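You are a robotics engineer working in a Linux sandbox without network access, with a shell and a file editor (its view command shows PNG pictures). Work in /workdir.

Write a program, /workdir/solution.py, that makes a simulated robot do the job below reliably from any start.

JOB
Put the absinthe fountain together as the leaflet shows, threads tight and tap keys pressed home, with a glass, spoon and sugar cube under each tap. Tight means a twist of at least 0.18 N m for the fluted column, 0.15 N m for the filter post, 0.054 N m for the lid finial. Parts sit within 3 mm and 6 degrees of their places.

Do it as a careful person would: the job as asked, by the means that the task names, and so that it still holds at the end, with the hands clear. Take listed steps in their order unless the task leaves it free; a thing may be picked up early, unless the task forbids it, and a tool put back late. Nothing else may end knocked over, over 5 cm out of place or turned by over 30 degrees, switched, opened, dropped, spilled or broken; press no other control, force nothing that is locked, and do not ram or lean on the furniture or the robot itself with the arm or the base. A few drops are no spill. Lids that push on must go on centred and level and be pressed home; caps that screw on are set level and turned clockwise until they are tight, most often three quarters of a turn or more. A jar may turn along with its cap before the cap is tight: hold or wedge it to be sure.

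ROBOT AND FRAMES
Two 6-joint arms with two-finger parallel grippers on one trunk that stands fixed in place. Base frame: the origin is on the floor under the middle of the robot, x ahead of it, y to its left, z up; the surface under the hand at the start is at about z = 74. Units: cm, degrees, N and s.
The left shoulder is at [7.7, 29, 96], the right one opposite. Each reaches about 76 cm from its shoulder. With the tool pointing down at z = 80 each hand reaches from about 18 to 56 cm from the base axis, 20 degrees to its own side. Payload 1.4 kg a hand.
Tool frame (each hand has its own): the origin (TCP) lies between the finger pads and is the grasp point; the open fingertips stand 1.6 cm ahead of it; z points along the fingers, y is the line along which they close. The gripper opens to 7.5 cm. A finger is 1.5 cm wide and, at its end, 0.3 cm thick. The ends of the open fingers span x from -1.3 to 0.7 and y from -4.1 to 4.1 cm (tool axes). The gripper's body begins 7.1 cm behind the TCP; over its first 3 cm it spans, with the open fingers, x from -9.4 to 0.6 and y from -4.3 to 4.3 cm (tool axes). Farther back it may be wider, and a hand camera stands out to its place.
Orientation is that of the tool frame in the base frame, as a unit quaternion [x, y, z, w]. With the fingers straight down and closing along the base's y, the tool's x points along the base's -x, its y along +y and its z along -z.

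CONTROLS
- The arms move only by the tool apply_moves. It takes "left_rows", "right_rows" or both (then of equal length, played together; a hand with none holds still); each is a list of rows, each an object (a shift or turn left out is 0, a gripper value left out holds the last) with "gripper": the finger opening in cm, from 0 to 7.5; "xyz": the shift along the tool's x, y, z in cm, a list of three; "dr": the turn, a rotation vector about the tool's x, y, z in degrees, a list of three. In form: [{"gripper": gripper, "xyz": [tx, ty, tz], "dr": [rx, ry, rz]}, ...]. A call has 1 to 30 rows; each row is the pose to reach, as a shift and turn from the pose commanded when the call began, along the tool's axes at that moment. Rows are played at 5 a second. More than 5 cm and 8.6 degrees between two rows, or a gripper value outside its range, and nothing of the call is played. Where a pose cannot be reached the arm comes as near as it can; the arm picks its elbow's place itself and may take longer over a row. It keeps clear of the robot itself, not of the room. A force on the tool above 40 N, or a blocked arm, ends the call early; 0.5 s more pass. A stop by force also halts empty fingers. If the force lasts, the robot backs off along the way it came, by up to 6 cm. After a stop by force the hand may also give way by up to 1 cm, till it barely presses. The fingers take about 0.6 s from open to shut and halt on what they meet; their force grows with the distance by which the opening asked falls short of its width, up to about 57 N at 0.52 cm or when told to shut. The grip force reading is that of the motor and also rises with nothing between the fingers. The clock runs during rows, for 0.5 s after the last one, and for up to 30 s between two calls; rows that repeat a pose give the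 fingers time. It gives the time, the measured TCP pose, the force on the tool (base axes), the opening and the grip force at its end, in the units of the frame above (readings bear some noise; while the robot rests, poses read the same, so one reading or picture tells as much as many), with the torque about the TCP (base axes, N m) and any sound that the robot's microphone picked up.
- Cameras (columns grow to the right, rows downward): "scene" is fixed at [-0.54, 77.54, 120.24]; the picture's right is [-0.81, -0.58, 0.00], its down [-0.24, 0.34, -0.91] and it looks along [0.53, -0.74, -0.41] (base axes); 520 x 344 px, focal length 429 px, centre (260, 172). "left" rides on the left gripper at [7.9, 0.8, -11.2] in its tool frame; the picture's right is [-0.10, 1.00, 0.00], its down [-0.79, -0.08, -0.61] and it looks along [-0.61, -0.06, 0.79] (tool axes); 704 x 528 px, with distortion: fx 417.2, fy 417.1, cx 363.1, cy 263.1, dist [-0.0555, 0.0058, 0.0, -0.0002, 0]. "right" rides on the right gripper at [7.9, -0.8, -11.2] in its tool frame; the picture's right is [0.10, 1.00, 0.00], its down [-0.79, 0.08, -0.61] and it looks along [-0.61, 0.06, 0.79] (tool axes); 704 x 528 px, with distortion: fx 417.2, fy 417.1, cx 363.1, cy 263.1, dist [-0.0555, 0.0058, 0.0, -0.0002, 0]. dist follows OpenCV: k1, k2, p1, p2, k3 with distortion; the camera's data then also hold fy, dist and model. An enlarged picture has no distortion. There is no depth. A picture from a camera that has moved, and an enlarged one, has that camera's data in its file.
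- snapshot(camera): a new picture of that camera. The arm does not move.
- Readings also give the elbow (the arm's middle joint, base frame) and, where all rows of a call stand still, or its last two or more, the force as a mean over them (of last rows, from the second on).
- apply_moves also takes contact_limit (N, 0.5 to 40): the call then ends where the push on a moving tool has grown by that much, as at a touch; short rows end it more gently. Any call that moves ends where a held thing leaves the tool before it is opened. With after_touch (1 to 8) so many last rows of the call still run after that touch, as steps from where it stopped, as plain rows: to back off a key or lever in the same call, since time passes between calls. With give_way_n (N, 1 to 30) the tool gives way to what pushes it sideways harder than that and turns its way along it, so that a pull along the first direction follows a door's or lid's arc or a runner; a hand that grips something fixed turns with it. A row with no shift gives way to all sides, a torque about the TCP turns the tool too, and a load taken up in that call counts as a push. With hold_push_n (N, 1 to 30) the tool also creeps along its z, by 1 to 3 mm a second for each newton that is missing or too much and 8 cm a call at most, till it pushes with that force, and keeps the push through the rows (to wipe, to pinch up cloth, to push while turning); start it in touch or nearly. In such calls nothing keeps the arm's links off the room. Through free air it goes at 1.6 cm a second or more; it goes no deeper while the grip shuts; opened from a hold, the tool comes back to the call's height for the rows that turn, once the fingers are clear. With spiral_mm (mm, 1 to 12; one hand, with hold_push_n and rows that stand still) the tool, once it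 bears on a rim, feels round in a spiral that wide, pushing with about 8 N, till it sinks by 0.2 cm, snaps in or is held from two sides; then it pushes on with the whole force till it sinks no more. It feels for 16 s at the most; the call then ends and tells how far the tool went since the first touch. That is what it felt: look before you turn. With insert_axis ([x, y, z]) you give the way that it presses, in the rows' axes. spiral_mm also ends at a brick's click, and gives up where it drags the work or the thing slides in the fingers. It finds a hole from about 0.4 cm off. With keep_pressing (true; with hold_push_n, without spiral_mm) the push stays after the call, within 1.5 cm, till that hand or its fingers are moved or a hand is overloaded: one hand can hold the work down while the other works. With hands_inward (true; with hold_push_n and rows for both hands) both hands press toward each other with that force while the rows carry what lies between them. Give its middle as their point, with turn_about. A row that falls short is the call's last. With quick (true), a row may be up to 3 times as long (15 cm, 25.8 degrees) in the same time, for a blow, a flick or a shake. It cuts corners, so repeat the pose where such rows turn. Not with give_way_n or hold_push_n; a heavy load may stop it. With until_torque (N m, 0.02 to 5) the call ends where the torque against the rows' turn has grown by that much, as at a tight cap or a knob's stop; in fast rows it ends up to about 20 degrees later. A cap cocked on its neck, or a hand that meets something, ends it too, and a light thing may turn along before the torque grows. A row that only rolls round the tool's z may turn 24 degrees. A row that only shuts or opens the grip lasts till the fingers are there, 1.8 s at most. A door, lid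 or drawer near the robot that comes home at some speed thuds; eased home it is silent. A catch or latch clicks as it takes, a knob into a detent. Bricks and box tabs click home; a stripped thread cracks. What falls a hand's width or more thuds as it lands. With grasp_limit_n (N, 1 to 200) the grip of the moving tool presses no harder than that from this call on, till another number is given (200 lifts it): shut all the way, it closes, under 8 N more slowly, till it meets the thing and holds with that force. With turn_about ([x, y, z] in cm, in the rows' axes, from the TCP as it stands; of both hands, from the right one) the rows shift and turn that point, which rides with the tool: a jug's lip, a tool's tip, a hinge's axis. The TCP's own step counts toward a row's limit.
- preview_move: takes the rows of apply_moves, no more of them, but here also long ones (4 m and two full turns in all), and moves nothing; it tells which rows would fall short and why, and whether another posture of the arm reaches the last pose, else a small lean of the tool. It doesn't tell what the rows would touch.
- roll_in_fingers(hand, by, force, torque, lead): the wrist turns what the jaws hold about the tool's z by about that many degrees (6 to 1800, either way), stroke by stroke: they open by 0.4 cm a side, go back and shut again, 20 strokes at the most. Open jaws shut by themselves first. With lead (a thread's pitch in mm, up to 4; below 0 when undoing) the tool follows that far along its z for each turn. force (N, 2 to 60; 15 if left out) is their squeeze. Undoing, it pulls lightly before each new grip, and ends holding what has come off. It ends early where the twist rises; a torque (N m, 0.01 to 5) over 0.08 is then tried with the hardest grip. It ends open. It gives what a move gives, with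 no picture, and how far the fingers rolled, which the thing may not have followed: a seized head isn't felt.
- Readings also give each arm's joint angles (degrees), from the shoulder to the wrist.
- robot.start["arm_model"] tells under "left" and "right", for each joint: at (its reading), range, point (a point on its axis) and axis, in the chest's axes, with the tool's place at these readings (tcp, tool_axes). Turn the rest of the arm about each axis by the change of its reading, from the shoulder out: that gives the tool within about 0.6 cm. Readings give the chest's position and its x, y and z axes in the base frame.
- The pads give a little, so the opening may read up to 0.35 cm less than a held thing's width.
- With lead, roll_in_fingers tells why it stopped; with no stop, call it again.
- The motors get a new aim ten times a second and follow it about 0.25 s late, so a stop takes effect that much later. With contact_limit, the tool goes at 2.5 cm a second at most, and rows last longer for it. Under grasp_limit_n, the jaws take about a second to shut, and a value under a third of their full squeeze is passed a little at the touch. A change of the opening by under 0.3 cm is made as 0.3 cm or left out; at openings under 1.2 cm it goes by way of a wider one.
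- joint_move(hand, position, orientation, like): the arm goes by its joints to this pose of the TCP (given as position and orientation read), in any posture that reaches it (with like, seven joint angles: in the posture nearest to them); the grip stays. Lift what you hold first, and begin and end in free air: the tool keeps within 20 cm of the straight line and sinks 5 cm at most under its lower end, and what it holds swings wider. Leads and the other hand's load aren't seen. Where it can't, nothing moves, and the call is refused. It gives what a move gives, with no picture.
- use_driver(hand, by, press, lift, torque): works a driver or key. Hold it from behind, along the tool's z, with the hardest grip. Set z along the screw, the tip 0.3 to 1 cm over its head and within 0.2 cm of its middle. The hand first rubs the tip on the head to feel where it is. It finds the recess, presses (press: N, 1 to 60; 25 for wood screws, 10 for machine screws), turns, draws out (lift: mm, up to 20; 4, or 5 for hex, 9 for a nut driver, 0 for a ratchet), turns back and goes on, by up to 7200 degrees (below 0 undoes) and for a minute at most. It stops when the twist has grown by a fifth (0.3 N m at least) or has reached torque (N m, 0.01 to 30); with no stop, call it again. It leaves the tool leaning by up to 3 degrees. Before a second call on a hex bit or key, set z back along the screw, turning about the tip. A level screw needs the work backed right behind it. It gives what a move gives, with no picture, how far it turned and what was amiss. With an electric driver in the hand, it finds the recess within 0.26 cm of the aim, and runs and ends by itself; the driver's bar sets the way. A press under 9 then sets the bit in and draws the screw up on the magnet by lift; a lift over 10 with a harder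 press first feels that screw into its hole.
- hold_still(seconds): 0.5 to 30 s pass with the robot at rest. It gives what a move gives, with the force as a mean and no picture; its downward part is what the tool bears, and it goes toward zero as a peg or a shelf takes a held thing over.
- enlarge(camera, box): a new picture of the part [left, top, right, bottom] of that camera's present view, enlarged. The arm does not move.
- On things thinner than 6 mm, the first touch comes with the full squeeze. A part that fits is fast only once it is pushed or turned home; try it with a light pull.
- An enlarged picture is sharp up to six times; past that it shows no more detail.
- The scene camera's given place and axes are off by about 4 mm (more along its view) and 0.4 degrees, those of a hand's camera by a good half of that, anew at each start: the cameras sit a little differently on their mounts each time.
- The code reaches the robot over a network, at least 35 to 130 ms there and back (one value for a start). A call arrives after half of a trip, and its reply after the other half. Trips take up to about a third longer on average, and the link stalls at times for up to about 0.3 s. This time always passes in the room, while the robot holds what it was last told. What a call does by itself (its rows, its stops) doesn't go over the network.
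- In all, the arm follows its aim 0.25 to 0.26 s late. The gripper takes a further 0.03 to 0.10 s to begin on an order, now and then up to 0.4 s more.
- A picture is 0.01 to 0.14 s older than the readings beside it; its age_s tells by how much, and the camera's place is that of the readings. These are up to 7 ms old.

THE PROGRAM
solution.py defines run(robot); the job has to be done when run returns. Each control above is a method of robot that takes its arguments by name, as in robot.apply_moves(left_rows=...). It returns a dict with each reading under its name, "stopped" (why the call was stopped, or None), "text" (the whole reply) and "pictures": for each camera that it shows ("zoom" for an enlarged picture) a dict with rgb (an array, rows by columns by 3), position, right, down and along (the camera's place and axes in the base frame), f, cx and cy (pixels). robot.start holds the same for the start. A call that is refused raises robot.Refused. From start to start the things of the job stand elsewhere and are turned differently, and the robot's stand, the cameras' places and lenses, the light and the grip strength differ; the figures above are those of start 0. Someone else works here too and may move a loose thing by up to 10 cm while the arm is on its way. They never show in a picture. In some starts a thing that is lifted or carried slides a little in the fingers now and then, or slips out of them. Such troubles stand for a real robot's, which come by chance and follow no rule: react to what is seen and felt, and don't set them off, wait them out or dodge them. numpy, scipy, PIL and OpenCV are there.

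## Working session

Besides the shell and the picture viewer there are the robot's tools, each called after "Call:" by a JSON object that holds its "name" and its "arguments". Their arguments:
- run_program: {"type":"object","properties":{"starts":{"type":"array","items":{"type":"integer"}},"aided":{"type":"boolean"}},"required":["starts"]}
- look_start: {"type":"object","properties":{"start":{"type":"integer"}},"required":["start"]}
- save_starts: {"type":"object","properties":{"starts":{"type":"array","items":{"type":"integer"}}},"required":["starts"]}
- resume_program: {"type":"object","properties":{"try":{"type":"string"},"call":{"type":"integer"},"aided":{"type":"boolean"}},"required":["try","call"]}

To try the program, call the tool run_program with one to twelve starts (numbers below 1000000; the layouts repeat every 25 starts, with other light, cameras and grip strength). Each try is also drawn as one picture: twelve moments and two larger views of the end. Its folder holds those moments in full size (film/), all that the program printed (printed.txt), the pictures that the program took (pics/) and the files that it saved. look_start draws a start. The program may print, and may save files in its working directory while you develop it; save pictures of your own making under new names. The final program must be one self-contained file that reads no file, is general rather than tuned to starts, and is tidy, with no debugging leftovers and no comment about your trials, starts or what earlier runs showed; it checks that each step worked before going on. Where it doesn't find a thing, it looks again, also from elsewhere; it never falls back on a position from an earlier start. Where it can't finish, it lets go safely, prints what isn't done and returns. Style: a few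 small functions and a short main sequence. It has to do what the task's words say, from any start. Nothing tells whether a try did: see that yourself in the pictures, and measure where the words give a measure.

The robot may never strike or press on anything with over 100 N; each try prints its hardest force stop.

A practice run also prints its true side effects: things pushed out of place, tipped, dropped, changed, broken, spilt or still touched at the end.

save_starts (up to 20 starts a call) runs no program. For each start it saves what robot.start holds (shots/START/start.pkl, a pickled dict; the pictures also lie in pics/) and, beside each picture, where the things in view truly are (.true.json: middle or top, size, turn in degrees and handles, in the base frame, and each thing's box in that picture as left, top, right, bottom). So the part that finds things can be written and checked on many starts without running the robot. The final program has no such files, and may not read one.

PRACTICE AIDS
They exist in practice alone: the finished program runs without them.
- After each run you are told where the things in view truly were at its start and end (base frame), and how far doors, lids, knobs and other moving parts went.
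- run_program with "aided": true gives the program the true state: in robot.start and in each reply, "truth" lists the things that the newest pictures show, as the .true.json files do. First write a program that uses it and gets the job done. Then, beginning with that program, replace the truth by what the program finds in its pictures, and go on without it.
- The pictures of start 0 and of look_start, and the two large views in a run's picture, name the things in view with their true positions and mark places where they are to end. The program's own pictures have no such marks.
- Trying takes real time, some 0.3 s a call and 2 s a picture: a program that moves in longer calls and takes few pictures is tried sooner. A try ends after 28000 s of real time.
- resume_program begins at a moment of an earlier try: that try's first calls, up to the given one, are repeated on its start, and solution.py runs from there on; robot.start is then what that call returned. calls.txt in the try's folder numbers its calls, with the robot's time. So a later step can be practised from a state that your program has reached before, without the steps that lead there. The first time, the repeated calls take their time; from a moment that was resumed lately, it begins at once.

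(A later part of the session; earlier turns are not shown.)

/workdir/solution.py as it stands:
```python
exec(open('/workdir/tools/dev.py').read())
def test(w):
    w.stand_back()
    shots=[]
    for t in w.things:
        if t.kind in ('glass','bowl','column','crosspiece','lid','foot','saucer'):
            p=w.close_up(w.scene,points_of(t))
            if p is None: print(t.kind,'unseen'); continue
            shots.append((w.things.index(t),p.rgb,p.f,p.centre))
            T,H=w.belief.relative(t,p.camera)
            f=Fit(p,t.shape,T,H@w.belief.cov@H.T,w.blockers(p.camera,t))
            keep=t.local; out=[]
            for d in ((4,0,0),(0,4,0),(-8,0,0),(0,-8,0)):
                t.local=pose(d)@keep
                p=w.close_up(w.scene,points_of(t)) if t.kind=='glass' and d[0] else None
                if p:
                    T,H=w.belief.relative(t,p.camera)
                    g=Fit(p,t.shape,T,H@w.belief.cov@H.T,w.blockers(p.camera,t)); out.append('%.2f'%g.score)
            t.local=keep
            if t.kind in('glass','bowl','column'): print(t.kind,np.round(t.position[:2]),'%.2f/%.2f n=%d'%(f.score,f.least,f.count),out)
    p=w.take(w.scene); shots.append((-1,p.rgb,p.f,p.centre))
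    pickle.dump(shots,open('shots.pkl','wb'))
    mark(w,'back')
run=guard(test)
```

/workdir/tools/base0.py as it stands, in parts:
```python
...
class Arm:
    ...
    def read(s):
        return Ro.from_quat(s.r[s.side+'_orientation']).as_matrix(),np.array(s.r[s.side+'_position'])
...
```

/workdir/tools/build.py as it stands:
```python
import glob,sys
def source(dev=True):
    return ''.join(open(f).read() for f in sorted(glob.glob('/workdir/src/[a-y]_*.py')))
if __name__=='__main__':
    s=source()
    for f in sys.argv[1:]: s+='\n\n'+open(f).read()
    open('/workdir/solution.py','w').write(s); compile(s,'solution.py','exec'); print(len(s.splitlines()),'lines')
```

```bash
cd /workdir; ls runs | awk -F_ '{print $1}' | uniq -c | tr '\n' ' '; grep -l "slipped" runs/*/printed.txt runs/*/log.txt 2>/dev/null | tr '\n' ' '
```

```text
## Context 12
045 = 4,14,15,19,26,35 + stress (tools/trace_s.py: emulated drops by start number) 25,27,28,30,32,34. Steady memory ~100-150 MB after malloc_trim, peak 450.
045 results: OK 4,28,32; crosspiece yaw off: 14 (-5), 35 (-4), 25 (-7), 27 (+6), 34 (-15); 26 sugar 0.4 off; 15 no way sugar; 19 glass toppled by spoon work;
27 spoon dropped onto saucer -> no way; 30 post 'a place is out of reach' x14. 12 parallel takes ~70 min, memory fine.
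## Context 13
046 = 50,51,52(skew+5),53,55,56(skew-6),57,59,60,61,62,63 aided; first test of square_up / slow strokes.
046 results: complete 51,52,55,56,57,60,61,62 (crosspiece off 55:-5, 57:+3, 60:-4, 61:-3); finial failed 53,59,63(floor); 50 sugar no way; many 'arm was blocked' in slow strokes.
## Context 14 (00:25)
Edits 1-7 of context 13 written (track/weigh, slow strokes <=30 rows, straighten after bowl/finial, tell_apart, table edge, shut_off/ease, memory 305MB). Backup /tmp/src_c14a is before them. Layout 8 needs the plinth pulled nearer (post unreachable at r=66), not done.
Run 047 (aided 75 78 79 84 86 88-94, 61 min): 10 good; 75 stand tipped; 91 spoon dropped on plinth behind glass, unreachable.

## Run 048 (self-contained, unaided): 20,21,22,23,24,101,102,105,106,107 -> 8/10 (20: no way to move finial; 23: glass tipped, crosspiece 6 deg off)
      1 002       1 003       2 004       1 005       1 006       1 007       1 008       1 009       2 010       8 011       2 012       1 013       1 014       1 015      11 016       1 017       1 018       2 019       3 020       1 021       1 022       1 023       1 024       1 025       1 026       1 027       1 028       1 029       1 030       1 031       1 032       1 033       4 034       1 035       1 036       6 037       1 038       1 039       1 040       8 041       7 042       1 043       8 044      12 045      12 046      12 047      10 048       1 050       5 051       4 052 runs/037_start3/printed.txt runs/037_start7/printed.txt runs/037_start9/printed.txt runs/041_start14/printed.txt runs/044_start12/printed.txt runs/044_start19/printed.txt runs/045_start14/printed.txt runs/045_start19/printed.txt runs/045_start25/printed.txt runs/045_start27/printed.txt runs/045_start28/printed.txt runs/045_start30/printed.txt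 runs/045_start32/printed.txt runs/045_start34/printed.txt runs/046_start51/printed.txt runs/046_start53/printed.txt runs/046_start55/printed.txt runs/046_start59/printed.txt runs/046_start61/printed.txt runs/047_start75/printed.txt runs/047_start78/printed.txt runs/047_start79/printed.txt runs/047_start90/printed.txt runs/047_start91/printed.txt runs/048_start21/printed.txt runs/048_start23/printed.txt runs/037_start3/log.txt runs/037_start7/log.txt runs/037_start9/log.txt runs/041_start14/log.txt runs/044_start12/log.txt runs/044_start19/log.txt runs/044_start4/log.txt runs/045_start14/log.txt runs/045_start19/log.txt runs/045_start25/log.txt runs/045_start27/log.txt runs/045_start28/log.txt runs/045_start30/log.txt runs/045_start32/log.txt runs/045_start34/log.txt runs/046_start51/log.txt runs/046_start53/log.txt runs/046_start55/log.txt runs/046_start59/log.txt runs/046_start61/log.txt runs/047_start75/log.txt runs/047_start78/log.txt runs/047_start79/log.txt runs/047_start90/log.txt runs/047_start91/log.txt 
```

```bash
cd /workdir; export OMP_NUM_THREADS=1 OPENBLAS_NUM_THREADS=1; (timeout 500 python3 tools/sim.py 11 12 13 14 15 > tmp/o1 2>&1 &); timeout 500 python3 tools/sim.py 16 17 18 19 22 > tmp/o2 2>&1; sleep 20; cat tmp/o1 tmp/o2
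```

```text
11 OK 50s post:l26/-5> suga:rG/-6> key:lG/-4> spoo:r84/-3>
12 OK 65s post:l22/-2> fini:rG/-4> key:l-25/-4> spoo:r84/-3> suga:rG/-5>
13 OK 57s post:r26/-5> fini:rG/-4> key:l-25/-4> key:r-18/-3> spoo:r74/-3 spoo:r70/-3
14 OK 84s suga:l46/-3> cros:l65/-3> post:l22/-3> key:lG/-5> spoo:r58/-3 spoo:r65/-9> suga:rG/-5>
15 OK 111s post:l-10/-6> suga:l48/-3> post:l22/-2> fini:lG/-3> key:l-18/-4> sauc:r48/-3> spoo:r84/-2>x2
16 OK 91s knop:r42/-4> cros:l65/-3> post:l22/-3> key:lG/-4> key:r-10/-4> sauc:r40/-3 spoo:r84/-2>
17 OK 68s post:r22/-3> fini:rG/-5> key:rG/-5>
18 OK 64s post:l22/-3> fini:lG/-4> key:lG/-4>x2
19 OK 75s post:r22/-3> fini:rG/-4> key:lG/-5> key:l-10/-3 spoo:r70/-3
22 OK 73s suga:r48/-3> post:l22/-3> fini:rG/-4> key:lG/-4> sauc:r55/-5> spoo:r84/-2>x2
```

```bash
cd /workdir; python3 tools/build.py; python3 -m pyflakes solution.py 2>/dev/null | head; python3 -c "import ast;ast.parse(open('solution.py').read())"; wc solution.py; cp solution.py /tmp/solution_053.py; rm -rf /tmp/src_053; cp -r src /tmp/src_053
```

```text
2487 lines
  2487  16302 124421 solution.py
```

Call:
{"name": "run_program", "arguments": {"starts": [111,112,113,114,115,116,117,118,119,120]}}

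```text
start 111: the program ran to its end; ended at 2421 s after 1388 calls; force stops 0; side effects: none; picture: runs/053_start111/film.png
truly, at the start (base frame, cm): marble plinth middle [59.3, -3.7, 76.5], turned -94.0 degrees; bell foot middle [52.3, 18.3, 75.1], turned -94.0 degrees; green knop middle [31.2, 6.3, 74.8], turned -70.0 degrees; tap crosspiece middle [33.2, -10.1, 75.5], turned -77.0 degrees; rubber gasket middle [44.9, -10.0, 75.6], turned -69.0 degrees; fountain bowl middle [70.1, 23.4, 78.5], turned 54.0 degrees; domed lid middle [51.6, 31.5, 76.2], turned 2.0 degrees; pewter saucer middle [46.6, -21.7, 74.7], turned 175.0 degrees; absinthe glass middle [52.1, -32.5, 79.2], turned 94.0 degrees; slotted spoon middle [33.9, -33.5, 75.6], turned -86.0 degrees; sugar cube middle [60.2, -44.3, 74.7], turned -53.0 degrees; pewter saucer middle [47.8, -40.6, 74.7], turned -179.0 degrees; absinthe glass middle [63.7, -37.2, 79.2], turned -63.0 degrees; slotted spoon middle [39.2, -33.1, 75.6], turned -86.0 degrees; sugar cube middle [68.9, -8.2, 74.7], turned -125.0 degrees; fluted column middle [36.7, 28.4, 84.6], turned -92.0 degrees
truly, at the end (base frame, cm): marble plinth middle [59.4, -3.7, 76.5], turned -95.0 degrees; bell foot middle [59.4, -3.7, 76.7], turned -108.0 degrees; green knop middle [59.4, -3.7, 89.4], turned -108.0 degrees; tap crosspiece middle [59.3, -3.8, 91.7], turned -94.0 degrees; fountain bowl middle [59.4, -3.7, 98.2], turned 20.0 degrees; domed lid middle [59.4, -3.8, 104.2], turned -40.0 degrees; slotted spoon middle [55.7, -13.5, 86.0], turned 176.0 degrees; sugar cube middle [58.4, -13.6, 86.8], turned -6.0 degrees; pewter saucer middle [58.6, -13.7, 75.8], turned 179.0 degrees; absinthe glass middle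 [58.5, -13.8, 80.6], turned -41.0 degrees; fluted column middle [59.4, -3.7, 86.6], turned -114.0 degrees; filter post middle [59.4, -3.7, 98.0], turned 96.0 degrees; tap key middle [60.1, 6.2, 93.5], turned 85.0 degrees; tap key middle [58.6, -13.7, 93.5], turned 86.0 degrees; spoon rack middle [36.4, -30.3, 74.7], turned -86.0 degrees; folded red t-shirt middle [9.4, 62.2, 76.9], turned 1.0 degrees
Trouble: the post is not where it should be
Trouble: the sugar may have rolled
Trouble: the crosspiece is not where it should be
Trouble: the key may have rolled
The fountain is ready.

start 112: the program ran to its end; ended at 2572 s after 1481 calls; force stops 0; side effects: none; picture: runs/053_start112/film.png
truly, at the start (base frame, cm): marble plinth middle [49.0, 7.0, 76.5], turned -90.0 degrees; bell foot middle [40.9, 27.9, 75.1], turned -168.0 degrees; green knop middle [54.9, 31.8, 74.8], turned -100.0 degrees; tap crosspiece middle [27.9, 11.2, 75.5], turned 105.0 degrees; rubber gasket middle [37.0, 3.1, 75.6], turned -92.0 degrees; fountain bowl middle [70.2, 21.6, 78.5], turned -151.0 degrees; domed lid middle [53.3, 42.1, 76.2], turned 1.0 degrees; pewter saucer middle [47.8, -13.1, 74.7], turned -102.0 degrees; absinthe glass middle [60.2, -15.4, 79.2], turned -14.0 degrees; slotted spoon middle [30.6, -19.8, 75.6], turned -73.0 degrees; sugar cube middle [67.3, -1.5, 74.7], turned -16.0 degrees; pewter saucer middle [38.6, -4.8, 74.7], turned -16.0 degrees; absinthe glass middle [63.6, -24.6, 79.2], turned 172.0 degrees; slotted spoon middle [35.8, -18.2, 75.6], turned -73.0 degrees; sugar cube middle [36.6, 12.0, 74.7], turned 141.0 degrees; fluted column middle [30.3, 42.0, 84.6], turned -92.0 degrees
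truly, at the end (base frame, cm): marble plinth middle [49.0, 7.0, 76.5], turned -90.0 degrees; bell foot middle [49.0, 7.0, 76.7], turned 170.0 degrees; green knop middle [49.0, 7.0, 89.4], turned -133.0 degrees; tap crosspiece middle [49.0, 7.0, 91.7], turned 91.0 degrees; rubber gasket middle [49.1, 6.9, 93.4], turned -85.0 degrees; fountain bowl middle [49.0, 6.9, 98.2], turned -170.0 degrees; pewter saucer middle [49.0, -2.9, 75.8], turned -66.0 degrees; absinthe glass middle [49.0, 17.0, 80.6], turned -28.0 degrees; slotted spoon middle [46.3, -3.1, 86.0], turned -180.0 degrees; sugar cube middle [49.0, -3.1, 86.8], turned -90.0 degrees; pewter saucer middle [49.0, 17.0, 75.8], turned 17.0 degrees; absinthe glass middle [49.0, -3.0, 80.6], turned -162.0 degrees; slotted spoon middle [46.2, 17.0, 86.0], turned 180.0 degrees; sugar cube middle [49.0, 17.0, 86.8], turned 91.0 degrees; fluted column middle [49.0, 7.0, 86.6], turned -112.0 degrees; tap key middle [48.8, 17.0, 93.5], turned 91.0 degrees
Trouble: the finial may have rolled
Trouble: a place is out of reach
Trouble: the spoon is not where it should be
Trouble: the sugar may have rolled
The fountain is ready.

start 113: the program ran to its end; ended at 2258 s after 1364 calls; force stops 0; side effects: none; picture: runs/053_start113/film.png
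truly, at the start (base frame, cm): marble plinth middle [56.5, -13.7, 76.5], turned 90.0 degrees; bell foot middle [51.1, 6.8, 75.1], turned -83.0 degrees; green knop middle [45.8, -1.1, 74.8], turned 16.0 degrees; tap crosspiece middle [30.3, -10.0, 75.5], turned -104.0 degrees; rubber gasket middle [46.4, -20.4, 75.6], turned -60.0 degrees; fountain bowl middle [79.1, 10.6, 78.5], turned 99.0 degrees; domed lid middle [51.9, 20.0, 76.2], turned -87.0 degrees; pewter saucer middle [54.4, -34.4, 74.7], turned -81.0 degrees; absinthe glass middle [66.9, -40.6, 79.2], turned -168.0 degrees; slotted spoon middle [32.8, -40.0, 75.6], turned -96.0 degrees; sugar cube middle [38.8, -12.2, 74.7], turned -62.0 degrees; pewter saucer middle [50.9, -43.9, 74.7], turned -152.0 degrees; absinthe glass middle [67.9, -22.5, 79.2], turned 116.0 degrees; slotted spoon middle [38.1, -40.6, 75.6], turned -96.0 degrees; sugar cube middle [32.1, -26.7, 74.7], turned -1.0 degrees; fluted column middle [37.0, 21.2, 84.6], turned -90.0 degrees
truly, at the end (base frame, cm): marble plinth middle [56.5, -13.7, 76.5], turned 90.0 degrees; bell foot middle [56.5, -13.7, 76.7], turned -105.0 degrees; green knop middle [56.5, -13.8, 89.4], turned 1.0 degrees; tap crosspiece middle [56.5, -13.7, 91.7], turned -90.0 degrees; rubber gasket middle [56.5, -13.7, 93.4], turned -35.0 degrees; fountain bowl middle [56.6, -13.8, 98.2], turned 54.0 degrees; domed lid middle [56.5, -13.7, 104.2], turned -129.0 degrees; pewter saucer middle [56.5, -3.8, 75.8], turned -119.0 degrees; absinthe glass middle [56.5, -23.7, 80.6], turned -150.0 degrees; slotted spoon middle [53.8, -23.8, 86.0], turned 180.0 degrees; sugar cube middle [56.7, -3.7, 86.8], turned -1.0 degrees; pewter saucer middle [56.4, -23.7,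 75.8], turned -170.0 degrees; absinthe glass middle [56.6, -3.7, 80.6], turned 42.0 degrees; slotted spoon middle [53.9, -3.7, 86.0], turned 180.0 degrees; sugar cube middle [56.5, -23.7, 86.8], turned -90.0 degrees; fluted column middle [56.5, -13.7, 86.6], turned -149.0 degrees
Trouble: a place is out of reach
Trouble: a thing slipped from the fingers
Trouble: the finial may have rolled
The fountain is ready.

start 114: the program ran to its end; ended at 2636 s after 1370 calls; force stops 0; side effects: none; picture: runs/053_start114/film.png
truly, at the start (base frame, cm): marble plinth middle [41.4, 6.9, 76.5], turned -95.0 degrees; bell foot middle [28.8, 27.2, 75.1], turned -89.0 degrees; green knop middle [49.1, 29.9, 74.8], turned 27.0 degrees; tap crosspiece middle [21.0, 7.0, 75.5], turned -90.0 degrees; rubber gasket middle [30.6, 0.6, 75.6], turned -81.0 degrees; fountain bowl middle [62.0, 22.6, 78.5], turned -81.0 degrees; domed lid middle [33.0, 37.1, 76.2], turned -84.0 degrees; pewter saucer middle [53.5, 6.9, 74.7], turned -163.0 degrees; absinthe glass middle [46.7, -15.7, 79.2], turned 126.0 degrees; slotted spoon middle [18.9, -22.7, 75.6], turned -96.0 degrees; sugar cube middle [26.3, 16.2, 74.7], turned 146.0 degrees; pewter saucer middle [35.7, -25.8, 74.7], turned 83.0 degrees; absinthe glass middle [51.1, -32.7, 79.2], turned -40.0 degrees; slotted spoon middle [24.3, -23.2, 75.6], turned -96.0 degrees; sugar cube middle [28.5, -4.8, 74.7], turned 72.0 degrees; fluted column middle [19.1, 37.3, 84.6], turned -83.0 degrees
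truly, at the end (base frame, cm): marble plinth middle [41.4, 6.9, 76.5], turned -95.0 degrees; bell foot middle [41.4, 6.9, 76.7], turned 172.0 degrees; green knop middle [41.3, 6.9, 89.4], turned -12.0 degrees; tap crosspiece middle [41.4, 6.9, 91.7], turned -96.0 degrees; rubber gasket middle [41.4, 6.8, 93.4], turned -86.0 degrees; fountain bowl middle [41.3, 6.8, 98.2], turned -107.0 degrees; pewter saucer middle [42.3, 16.9, 75.8], turned -127.0 degrees; absinthe glass middle [42.3, 16.9, 80.6], turned 90.0 degrees; slotted spoon middle [37.6, -2.9, 86.0], turned 175.0 degrees; sugar cube middle [42.5, 16.9, 86.8], turned 173.0 degrees; pewter saucer middle [40.3, -3.1, 75.8], turned 72.0 degrees; absinthe glass middle [40.4, -3.1, 80.6], turned -19.0 degrees; slotted spoon middle [39.6, 17.1, 86.0], turned 175.0 degrees; sugar cube middle [40.5, -3.0, 86.8], turned 176.0 degrees; fluted column middle [41.4, 6.9, 86.6], turned -127.0 degrees; tap key middle [40.4, -3.0, 93.5], turned 83.0 degrees
Trouble: the key may have rolled
Trouble: missed the spoon
Trouble: missed the spoon
Trouble: the sugar may have rolled
The fountain is ready.

start 115: the program ran to its end; ended at 2426 s after 1282 calls; force stops 0; side effects: none; picture: runs/053_start115/film.png
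truly, at the start (base frame, cm): marble plinth middle [43.3, -7.2, 76.5], turned -89.0 degrees; bell foot middle [34.8, 12.5, 75.1], turned -90.0 degrees; green knop middle [58.4, -13.0, 74.8], turned 83.0 degrees; tap crosspiece middle [23.2, -10.0, 75.5], turned -92.0 degrees; rubber gasket middle [31.7, -4.0, 75.6], turned -103.0 degrees; fountain bowl middle [67.4, 13.2, 78.5], turned 40.0 degrees; domed lid middle [42.5, 24.0, 76.2], turned -89.0 degrees; pewter saucer middle [60.1, -23.5, 74.7], turned 150.0 degrees; absinthe glass middle [50.6, -33.3, 79.2], turned 95.0 degrees; slotted spoon middle [23.1, -34.8, 75.6], turned -90.0 degrees; sugar cube middle [34.8, 1.4, 74.7], turned -159.0 degrees; pewter saucer middle [41.2, -43.1, 74.7], turned -117.0 degrees; absinthe glass middle [53.8, -41.4, 79.2], turned 2.0 degrees; slotted spoon middle [28.5, -34.8, 75.6], turned -90.0 degrees; sugar cube middle [40.1, -27.5, 74.7], turned -119.0 degrees; fluted column middle [35.9, 26.7, 76.5], turned -87.0 degrees
truly, at the end (base frame, cm): marble plinth middle [43.3, -7.3, 76.5], turned -89.0 degrees; bell foot middle [43.3, -7.2, 76.7], turned -104.0 degrees; green knop middle [43.3, -7.3, 89.4], turned 98.0 degrees; tap crosspiece middle [43.3, -7.3, 91.7], turned -90.0 degrees; rubber gasket middle [43.3, -7.3, 93.4], turned -89.0 degrees; fountain bowl middle [43.2, -7.2, 98.2], turned 11.0 degrees; domed lid middle [43.3, -7.1, 104.2], turned -118.0 degrees; pewter saucer middle [43.2, 2.7, 75.8], turned 173.0 degrees; absinthe glass middle [43.2, 2.7, 80.6], turned 66.0 degrees; slotted spoon middle [40.8, -17.3, 86.0], turned -179.0 degrees; sugar cube middle [43.1, 2.6, 86.8], turned -87.0 degrees; pewter saucer middle [43.4, -17.3, 75.8], turned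 -75.0 degrees; absinthe glass middle [43.4, -17.4, 80.6], turned 69.0 degrees; slotted spoon middle [40.5, 2.7, 86.0], turned -179.0 degrees; sugar cube middle [43.4, -17.2, 86.8], turned -179.0 degrees; fluted column middle [43.3, -7.3, 86.6], turned -147.0 degrees
Trouble: found no free way
Trouble: the finial may have rolled
The fountain is ready.

start 116: the program ran to its end; ended at 2463 s after 1348 calls; force stops 0; side effects: none; picture: runs/053_start116/film.png
truly, at the start (base frame, cm): marble plinth middle [44.8, 4.6, 76.5], turned -90.0 degrees; bell foot middle [56.1, 4.7, 75.1], turned 101.0 degrees; green knop middle [21.1, 18.7, 74.8], turned 34.0 degrees; tap crosspiece middle [20.7, 3.6, 75.5], turned 88.0 degrees; rubber gasket middle [27.2, -2.5, 75.6], turned -63.0 degrees; fountain bowl middle [66.0, 20.5, 78.5], turned 13.0 degrees; domed lid middle [38.4, 27.7, 76.2], turned 34.0 degrees; pewter saucer middle [57.8, -10.3, 74.7], turned -7.0 degrees; absinthe glass middle [57.8, -22.4, 79.2], turned 87.0 degrees; slotted spoon middle [26.7, -30.9, 75.6], turned -88.0 degrees; sugar cube middle [33.5, -17.6, 74.7], turned -9.0 degrees; pewter saucer middle [40.6, -17.8, 74.7], turned -53.0 degrees; absinthe glass middle [52.0, -31.6, 79.2], turned -133.0 degrees; slotted spoon middle [32.1, -30.7, 75.6], turned -88.0 degrees; sugar cube middle [57.0, -2.3, 74.7], turned -117.0 degrees; fluted column middle [27.5, 35.8, 84.6], turned -90.0 degrees
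truly, at the end (base frame, cm): marble plinth middle [44.8, 4.6, 76.5], turned -90.0 degrees; bell foot middle [44.7, 4.5, 76.7], turned 103.0 degrees; green knop middle [44.8, 4.6, 89.4], turned -87.0 degrees; tap crosspiece middle [44.8, 4.6, 91.7], turned 90.0 degrees; rubber gasket middle [44.7, 4.5, 93.4], turned -24.0 degrees; fountain bowl middle [44.6, 4.5, 98.2], turned -18.0 degrees; domed lid middle [44.6, 4.6, 104.2], turned -47.0 degrees; pewter saucer middle [44.8, 14.5, 75.8], turned -37.0 degrees; absinthe glass middle [44.8, 14.6, 80.6], turned 89.0 degrees; slotted spoon middle [42.0, -5.3, 86.0], turned -180.0 degrees; sugar cube middle [44.8, -5.3, 86.8], turned -88.0 degrees; pewter saucer middle [44.7, -5.3, 75.8], turned 4.0 degrees; absinthe glass middle [44.8, -5.3, 80.6], turned -114.0 degrees; slotted spoon middle [42.0, 14.6, 86.0], turned -180.0 degrees; sugar cube middle [44.7, 14.5, 86.8], turned -178.0 degrees; fluted column middle [44.8, 4.6, 86.6], turned 154.0 degrees
Trouble: the key may have rolled
Trouble: the key is not where it should be
Trouble: the key may have rolled
The fountain is ready.

start 117: the program ran to its end; ended at 2556 s after 1431 calls; force stops 0; side effects: none; picture: runs/053_start117/film.png
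truly, at the start (base frame, cm): marble plinth middle [44.0, 2.0, 76.5], turned -90.0 degrees; bell foot middle [34.7, 22.6, 75.1], turned -56.0 degrees; green knop middle [56.0, 1.0, 74.8], turned 161.0 degrees; tap crosspiece middle [23.6, 0.1, 75.5], turned -95.0 degrees; rubber gasket middle [33.9, -3.3, 75.6], turned -74.0 degrees; fountain bowl middle [56.3, 31.0, 78.5], turned 113.0 degrees; domed lid middle [43.0, 33.6, 76.2], turned -95.0 degrees; pewter saucer middle [40.3, -25.3, 74.7], turned 13.0 degrees; absinthe glass middle [53.9, -18.8, 79.2], turned 146.0 degrees; slotted spoon middle [24.2, -23.3, 75.6], turned -91.0 degrees; sugar cube middle [34.1, 2.9, 74.7], turned 49.0 degrees; pewter saucer middle [37.1, -36.4, 74.7], turned 34.0 degrees; absinthe glass middle [50.0, -32.3, 79.2], turned 34.0 degrees; slotted spoon middle [29.6, -23.3, 75.6], turned -91.0 degrees; sugar cube middle [53.8, -11.7, 74.7], turned 99.0 degrees; fluted column middle [23.0, 37.9, 84.6], turned -86.0 degrees
truly, at the end (base frame, cm): marble plinth middle [44.0, 2.0, 76.5], turned -90.0 degrees; bell foot middle [44.0, 2.0, 76.7], turned -78.0 degrees; green knop middle [44.0, 2.1, 89.4], turned 170.0 degrees; tap crosspiece middle [44.1, 1.9, 91.7], turned -90.0 degrees; rubber gasket middle [43.9, 2.0, 93.4], turned -59.0 degrees; fountain bowl middle [43.9, 2.1, 98.2], turned 79.0 degrees; domed lid middle [43.9, 2.2, 104.2], turned 152.0 degrees; pewter saucer middle [44.0, 12.1, 75.8], turned 40.0 degrees; absinthe glass middle [44.0, 11.9, 80.6], turned 101.0 degrees; slotted spoon middle [41.3, -8.0, 86.0], turned -180.0 degrees; sugar cube middle [44.1, 11.9, 86.8], turned 1.0 degrees; pewter saucer middle [43.9, -8.1, 75.8], turned 3.0 degrees; absinthe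 glass middle [44.0, -8.1, 80.6], turned 60.0 degrees; slotted spoon middle [41.3, 11.9, 86.0], turned -180.0 degrees; sugar cube middle [44.1, -8.1, 86.8], turned -1.0 degrees; fluted column middle [44.0, 2.0, 86.6], turned -109.0 degrees
Trouble: a thing slipped from the fingers
Trouble: the finial may have rolled
Trouble: the key may have rolled
Trouble: a thing slipped from the fingers
Trouble: a thing slipped from the fingers
Trouble: the spoon is not where it should be
The fountain is ready.

start 118: the program ran to its end; ended at 2354 s after 1322 calls; force stops 0; side effects: none; picture: runs/053_start118/film.png
truly, at the start (base frame, cm): marble plinth middle [49.0, 2.0, 76.5], turned -90.0 degrees; bell foot middle [58.3, 26.9, 75.1], turned -59.0 degrees; green knop middle [47.6, -17.3, 74.8], turned -111.0 degrees; tap crosspiece middle [29.4, -6.3, 75.5], turned -94.0 degrees; rubber gasket middle [38.8, -8.1, 75.6], turned -79.0 degrees; fountain bowl middle [75.0, 21.4, 78.5], turned 153.0 degrees; domed lid middle [45.3, 29.8, 76.2], turned 143.0 degrees; pewter saucer middle [55.1, -19.8, 74.7], turned 116.0 degrees; absinthe glass middle [61.4, -10.3, 79.2], turned -172.0 degrees; slotted spoon middle [28.5, -30.0, 75.6], turned -96.0 degrees; sugar cube middle [42.2, -20.1, 74.7], turned -174.0 degrees; pewter saucer middle [50.2, -34.0, 74.7], turned -41.0 degrees; absinthe glass middle [61.3, -31.2, 79.2], turned -119.0 degrees; slotted spoon middle [33.8, -30.5, 75.6], turned -96.0 degrees; sugar cube middle [62.5, -20.2, 74.7], turned 126.0 degrees; fluted column middle [32.4, 27.8, 84.6], turned -93.0 degrees
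truly, at the end (base frame, cm): marble plinth middle [48.9, 2.0, 76.5], turned -90.0 degrees; bell foot middle [48.9, 2.0, 76.7], turned -89.0 degrees; green knop middle [48.9, 1.9, 89.4], turned -96.0 degrees; tap crosspiece middle [48.9, 2.0, 91.7], turned -89.0 degrees; rubber gasket middle [48.9, 2.0, 93.4], turned -63.0 degrees; fountain bowl middle [48.9, 2.1, 98.2], turned 136.0 degrees; domed lid middle [49.0, 2.1, 104.2], turned 107.0 degrees; pewter saucer middle [48.9, 11.9, 75.8], turned 134.0 degrees; absinthe glass middle [49.0, 11.9, 80.6], turned 150.0 degrees; slotted spoon middle [46.3, -8.2, 86.0], turned -180.0 degrees; pewter saucer middle [49.1, -8.1, 75.8], turned -47.0 degrees; absinthe glass middle [49.0, -8.2, 80.6], turned -93.0 degrees; slotted spoon middle [46.2, 11.9, 86.0], turned -180.0 degrees; sugar cube middle [49.0, -8.1, 86.8], turned 90.0 degrees; fluted column middle [48.9, 2.0, 86.6], turned -139.0 degrees; filter post middle [48.9, 2.0, 98.0], turned -141.0 degrees
Trouble: the finial may have rolled
Trouble: the key may have rolled
Trouble: the key is not where it should be
Trouble: the key may have rolled
The fountain is ready.

start 119: the program ran to its end; ended at 2271 s after 1200 calls; force stops 0; side effects: none; picture: runs/053_start119/film.png
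truly, at the start (base frame, cm): marble plinth middle [44.0, -8.0, 76.5], turned -90.0 degrees; bell foot middle [41.5, 11.6, 75.1], turned 5.0 degrees; green knop middle [53.3, -8.6, 74.8], turned -132.0 degrees; tap crosspiece middle [23.8, -6.2, 75.5], turned -84.0 degrees; rubber gasket middle [32.2, -18.8, 75.6], turned -92.0 degrees; fountain bowl middle [58.8, 6.2, 78.5], turned -25.0 degrees; domed lid middle [47.4, 21.9, 76.2], turned 171.0 degrees; pewter saucer middle [55.9, -17.0, 74.7], turned 116.0 degrees; absinthe glass middle [45.0, -34.0, 79.2], turned 96.0 degrees; slotted spoon middle [23.1, -36.0, 75.6], turned -97.0 degrees; sugar cube middle [44.5, -25.9, 74.7], turned -128.0 degrees; pewter saucer middle [38.9, -44.7, 74.7], turned -174.0 degrees; absinthe glass middle [51.7, -44.0, 79.2], turned -178.0 degrees; slotted spoon middle [28.5, -36.7, 75.6], turned -97.0 degrees; sugar cube middle [49.6, -27.0, 74.7], turned -69.0 degrees; fluted column middle [26.3, 24.8, 84.6], turned -66.0 degrees
truly, at the end (base frame, cm): marble plinth middle [44.0, -8.0, 76.5], turned -90.0 degrees; bell foot middle [44.0, -8.0, 76.7], turned -12.0 degrees; green knop middle [44.0, -8.1, 89.4], turned 159.0 degrees; tap crosspiece middle [44.1, -8.1, 91.7], turned -89.0 degrees; rubber gasket middle [44.1, -8.0, 93.4], turned -76.0 degrees; fountain bowl middle [44.0, -8.2, 98.2], turned -45.0 degrees; domed lid middle [43.9, -8.2, 104.2], turned 107.0 degrees; pewter saucer middle [44.0, 2.0, 75.8], turned 38.0 degrees; absinthe glass middle [44.0, 2.0, 80.6], turned 130.0 degrees; slotted spoon middle [41.4, -17.9, 86.0], turned -180.0 degrees; sugar cube middle [43.9, 2.1, 86.8], turned -178.0 degrees; pewter saucer middle [44.0, -18.1, 75.8], turned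 -179.0 degrees; absinthe glass middle [44.1, -18.1, 80.6], turned -112.0 degrees; slotted spoon middle [41.1, 2.0, 86.0], turned -180.0 degrees; sugar cube middle [44.0, -18.0, 86.8], turned -91.0 degrees; fluted column middle [44.0, -8.0, 86.6], turned -163.0 degrees
Trouble: the finial may have rolled
Trouble: the key may have rolled
Trouble: a place is out of reach
The fountain is ready.

start 120: the program ran to its end; ended at 2195 s after 1180 calls; force stops 0; side effects: none; picture: runs/053_start120/film.png
truly, at the start (base frame, cm): marble plinth middle [52.4, -7.0, 76.5], turned -92.0 degrees; bell foot middle [44.9, 13.3, 75.1], turned 9.0 degrees; green knop middle [42.4, 5.6, 74.8], turned 91.0 degrees; tap crosspiece middle [33.8, -10.4, 75.5], turned -97.0 degrees; rubber gasket middle [42.1, -14.4, 75.6], turned -78.0 degrees; fountain bowl middle [63.7, 16.1, 78.5], turned 106.0 degrees; domed lid middle [50.4, 24.2, 76.2], turned 176.0 degrees; pewter saucer middle [49.5, -31.5, 74.7], turned -98.0 degrees; absinthe glass middle [61.6, -32.6, 79.2], turned -166.0 degrees; slotted spoon middle [35.8, -40.0, 75.6], turned -99.0 degrees; sugar cube middle [37.4, -24.0, 74.7], turned 168.0 degrees; pewter saucer middle [64.7, -19.6, 74.7], turned -69.0 degrees; absinthe glass middle [50.2, -43.1, 79.2], turned -41.0 degrees; slotted spoon middle [41.2, -40.8, 75.6], turned -99.0 degrees; sugar cube middle [64.9, -39.8, 74.7], turned -139.0 degrees; fluted column middle [35.6, 28.4, 84.6], turned -87.0 degrees
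truly, at the end (base frame, cm): marble plinth middle [52.5, -7.0, 76.5], turned -92.0 degrees; bell foot middle [52.4, -7.0, 76.7], turned -14.0 degrees; green knop middle [52.5, -7.0, 89.4], turned 71.0 degrees; tap crosspiece middle [52.4, -7.0, 91.7], turned -92.0 degrees; rubber gasket middle [52.5, -7.0, 93.4], turned -85.0 degrees; fountain bowl middle [52.4, -6.9, 98.2], turned 72.0 degrees; domed lid middle [52.3, -7.0, 104.2], turned 162.0 degrees; pewter saucer middle [52.1, -17.0, 75.8], turned -82.0 degrees; absinthe glass middle [52.9, 3.0, 80.6], turned 178.0 degrees; slotted spoon middle [49.3, -16.9, 86.0], turned 178.0 degrees; pewter saucer middle [52.9, 2.9, 75.8], turned -101.0 degrees; absinthe glass middle [52.0, -17.0, 80.6], turned 32.0 degrees; sugar cube middle [52.0, -17.0, 86.8], turned -93.0 degrees; fluted column middle [52.5, -7.0, 86.6], turned -169.0 degrees; filter post middle [52.5, -7.0, 98.0], turned 103.0 degrees; lid finial middle [52.3, -7.0, 107.1], turned 120.0 degrees
Trouble: the finial may have rolled
Trouble: the key may have rolled
Trouble: a place is out of reach
The fountain is ready.
```

```bash
cd /workdir; cmp solution.py /tmp/solution_053.py && echo same; ls runs/053_start111 runs/053_start111/film; cat tools/mont.py; tail -5 runs/053_start111/calls.txt
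```

```text
same
runs/053_start111:
calls.txt
film
film.png
pics
printed.txt
solution.py

runs/053_start111/film:
00_0s.png
01_56s.png
02_127s.png
03_220s.png
04_352s.png
05_553s.png
06_846s.png
07_1050s.png
08_1294s.png
09_1608s.png
10_1990s.png
11_2421s.png
import sys, cv2, numpy as np
# usage: mont.py out cols scale files...
out, cols, sc = sys.argv[1], int(sys.argv[2]), float(sys.argv[3])
ims=[]
for f in sys.argv[4:]:
    im=cv2.imread(f)
    im=cv2.resize(im,None,fx=sc,fy=sc,interpolation=cv2.INTER_CUBIC if sc>1 else cv2.INTER_AREA)
    cv2.putText(im,f.split('/')[-1][:-4],(3,12),0,0.4,(0,255,255),1)
    ims.append(im)
h=max(i.shape[0] for i in ims); w=max(i.shape[1] for i in ims)
rows=(len(ims)+cols-1)//cols
M=np.zeros((rows*h,cols*w,3),np.uint8)
for k,i in enumerate(ims):
    M[k//cols*h:k//cols*h+i.shape[0],k%cols*w:k%cols*w+i.shape[1]]=i
cv2.imwrite(out,M)
1384 2414.2 s apply_moves
1385 2414.2 s enlarge
1386 2415.1 s apply_moves
1387 2419.7 s apply_moves
1388 2420.5 s apply_moves
```

View /workdir/runs/053_start111/film.png

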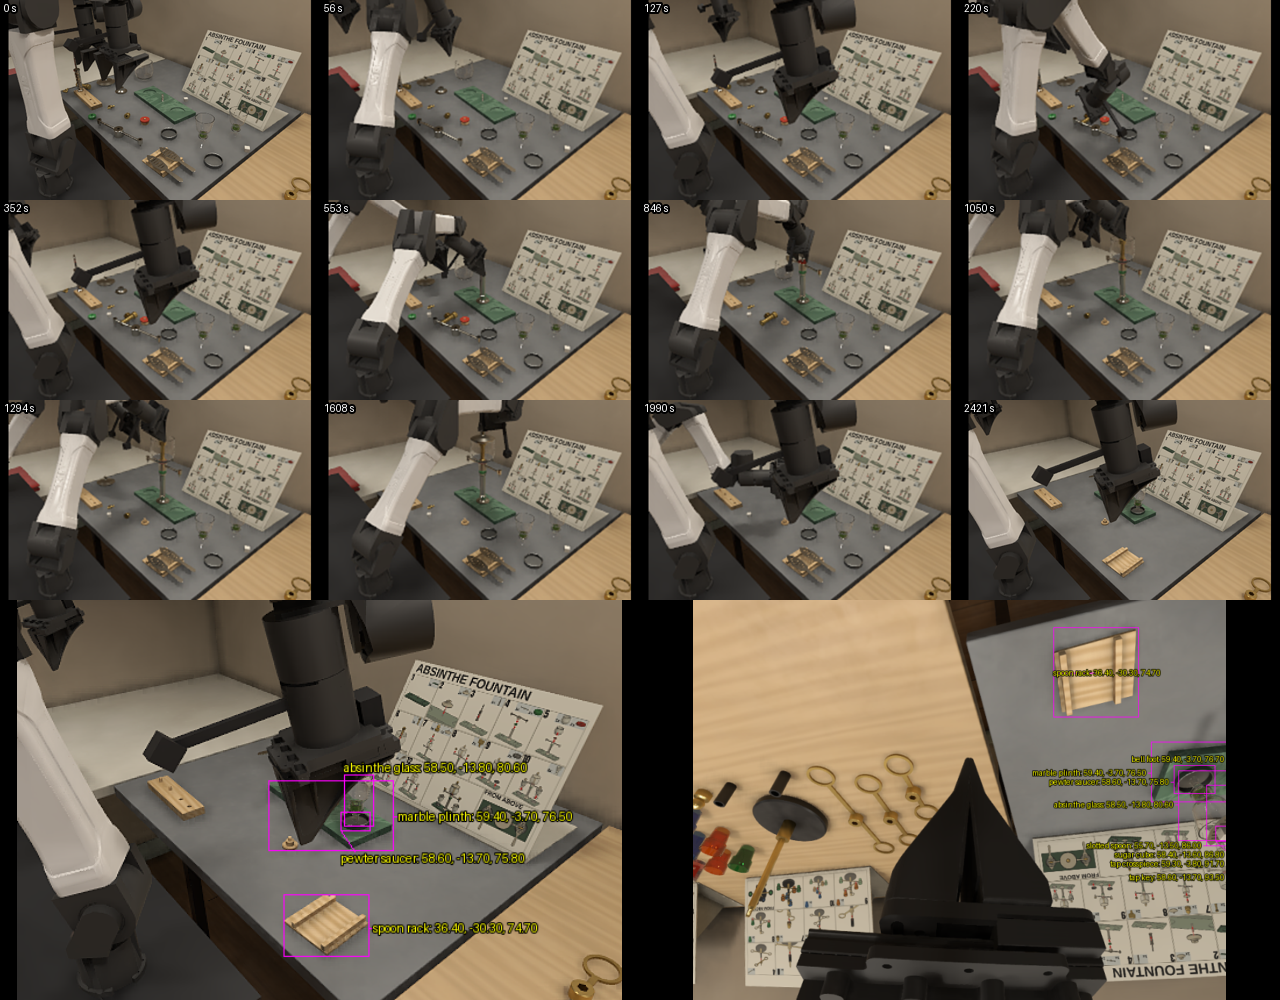

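```bash
cd /workdir; for s in 111 112 113 114 115; do ls runs/053_start$s/pics/* | grep -v json | tail -4; done > tmp/l1; for s in 116 117 118 119 120; do ls runs/053_start$s/pics/* | grep -v json | tail -4; done > tmp/l2; cat tmp/l1 | head -8; python3 tools/mont.py tmp/m1.png 4 0.55 $(cat tmp/l1); python3 tools/mont.py tmp/m2.png 4 0.55 $(cat tmp/l2); cat tools/picsof.py; ls runs/053_start111/pics | wc -l
```

```text
runs/053_start111/pics/979_zoom.png
runs/053_start111/pics/994_zoom.png
runs/053_start111/pics/995_zoom.png
runs/053_start111/pics/996_zoom.png
runs/053_start112/pics/988_zoom.png
runs/053_start112/pics/994_zoom.png
runs/053_start112/pics/998_zoom.png
runs/053_start112/pics/999_zoom.png
# picsof.py RUN from to : picture files of the calls in that range (self-contained runs), with camera places
import json,glob,sys,numpy as np
P='/workdir/runs/%s/'%sys.argv[1]; a,b=map(int,sys.argv[2:4])
calls=[l.split() for l in open(P+'calls.txt')]
pc=[int(c[0]) for c in calls if c[3] in('enlarge','snapshot')]
fs=sorted([f for f in glob.glob(P+'pics/*.png') if '/000_' not in f],key=lambda f:int(f.split('/')[-1].split('_')[0]))
for f,c in zip(fs,pc):
    if a<=c<=b:
        d=json.load(open(f[:-3]+'json')); print(f); print(c,f.split('/')[-1],np.round(d['position'],1),np.round(d['along'],2),file=sys.stderr)
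936
```

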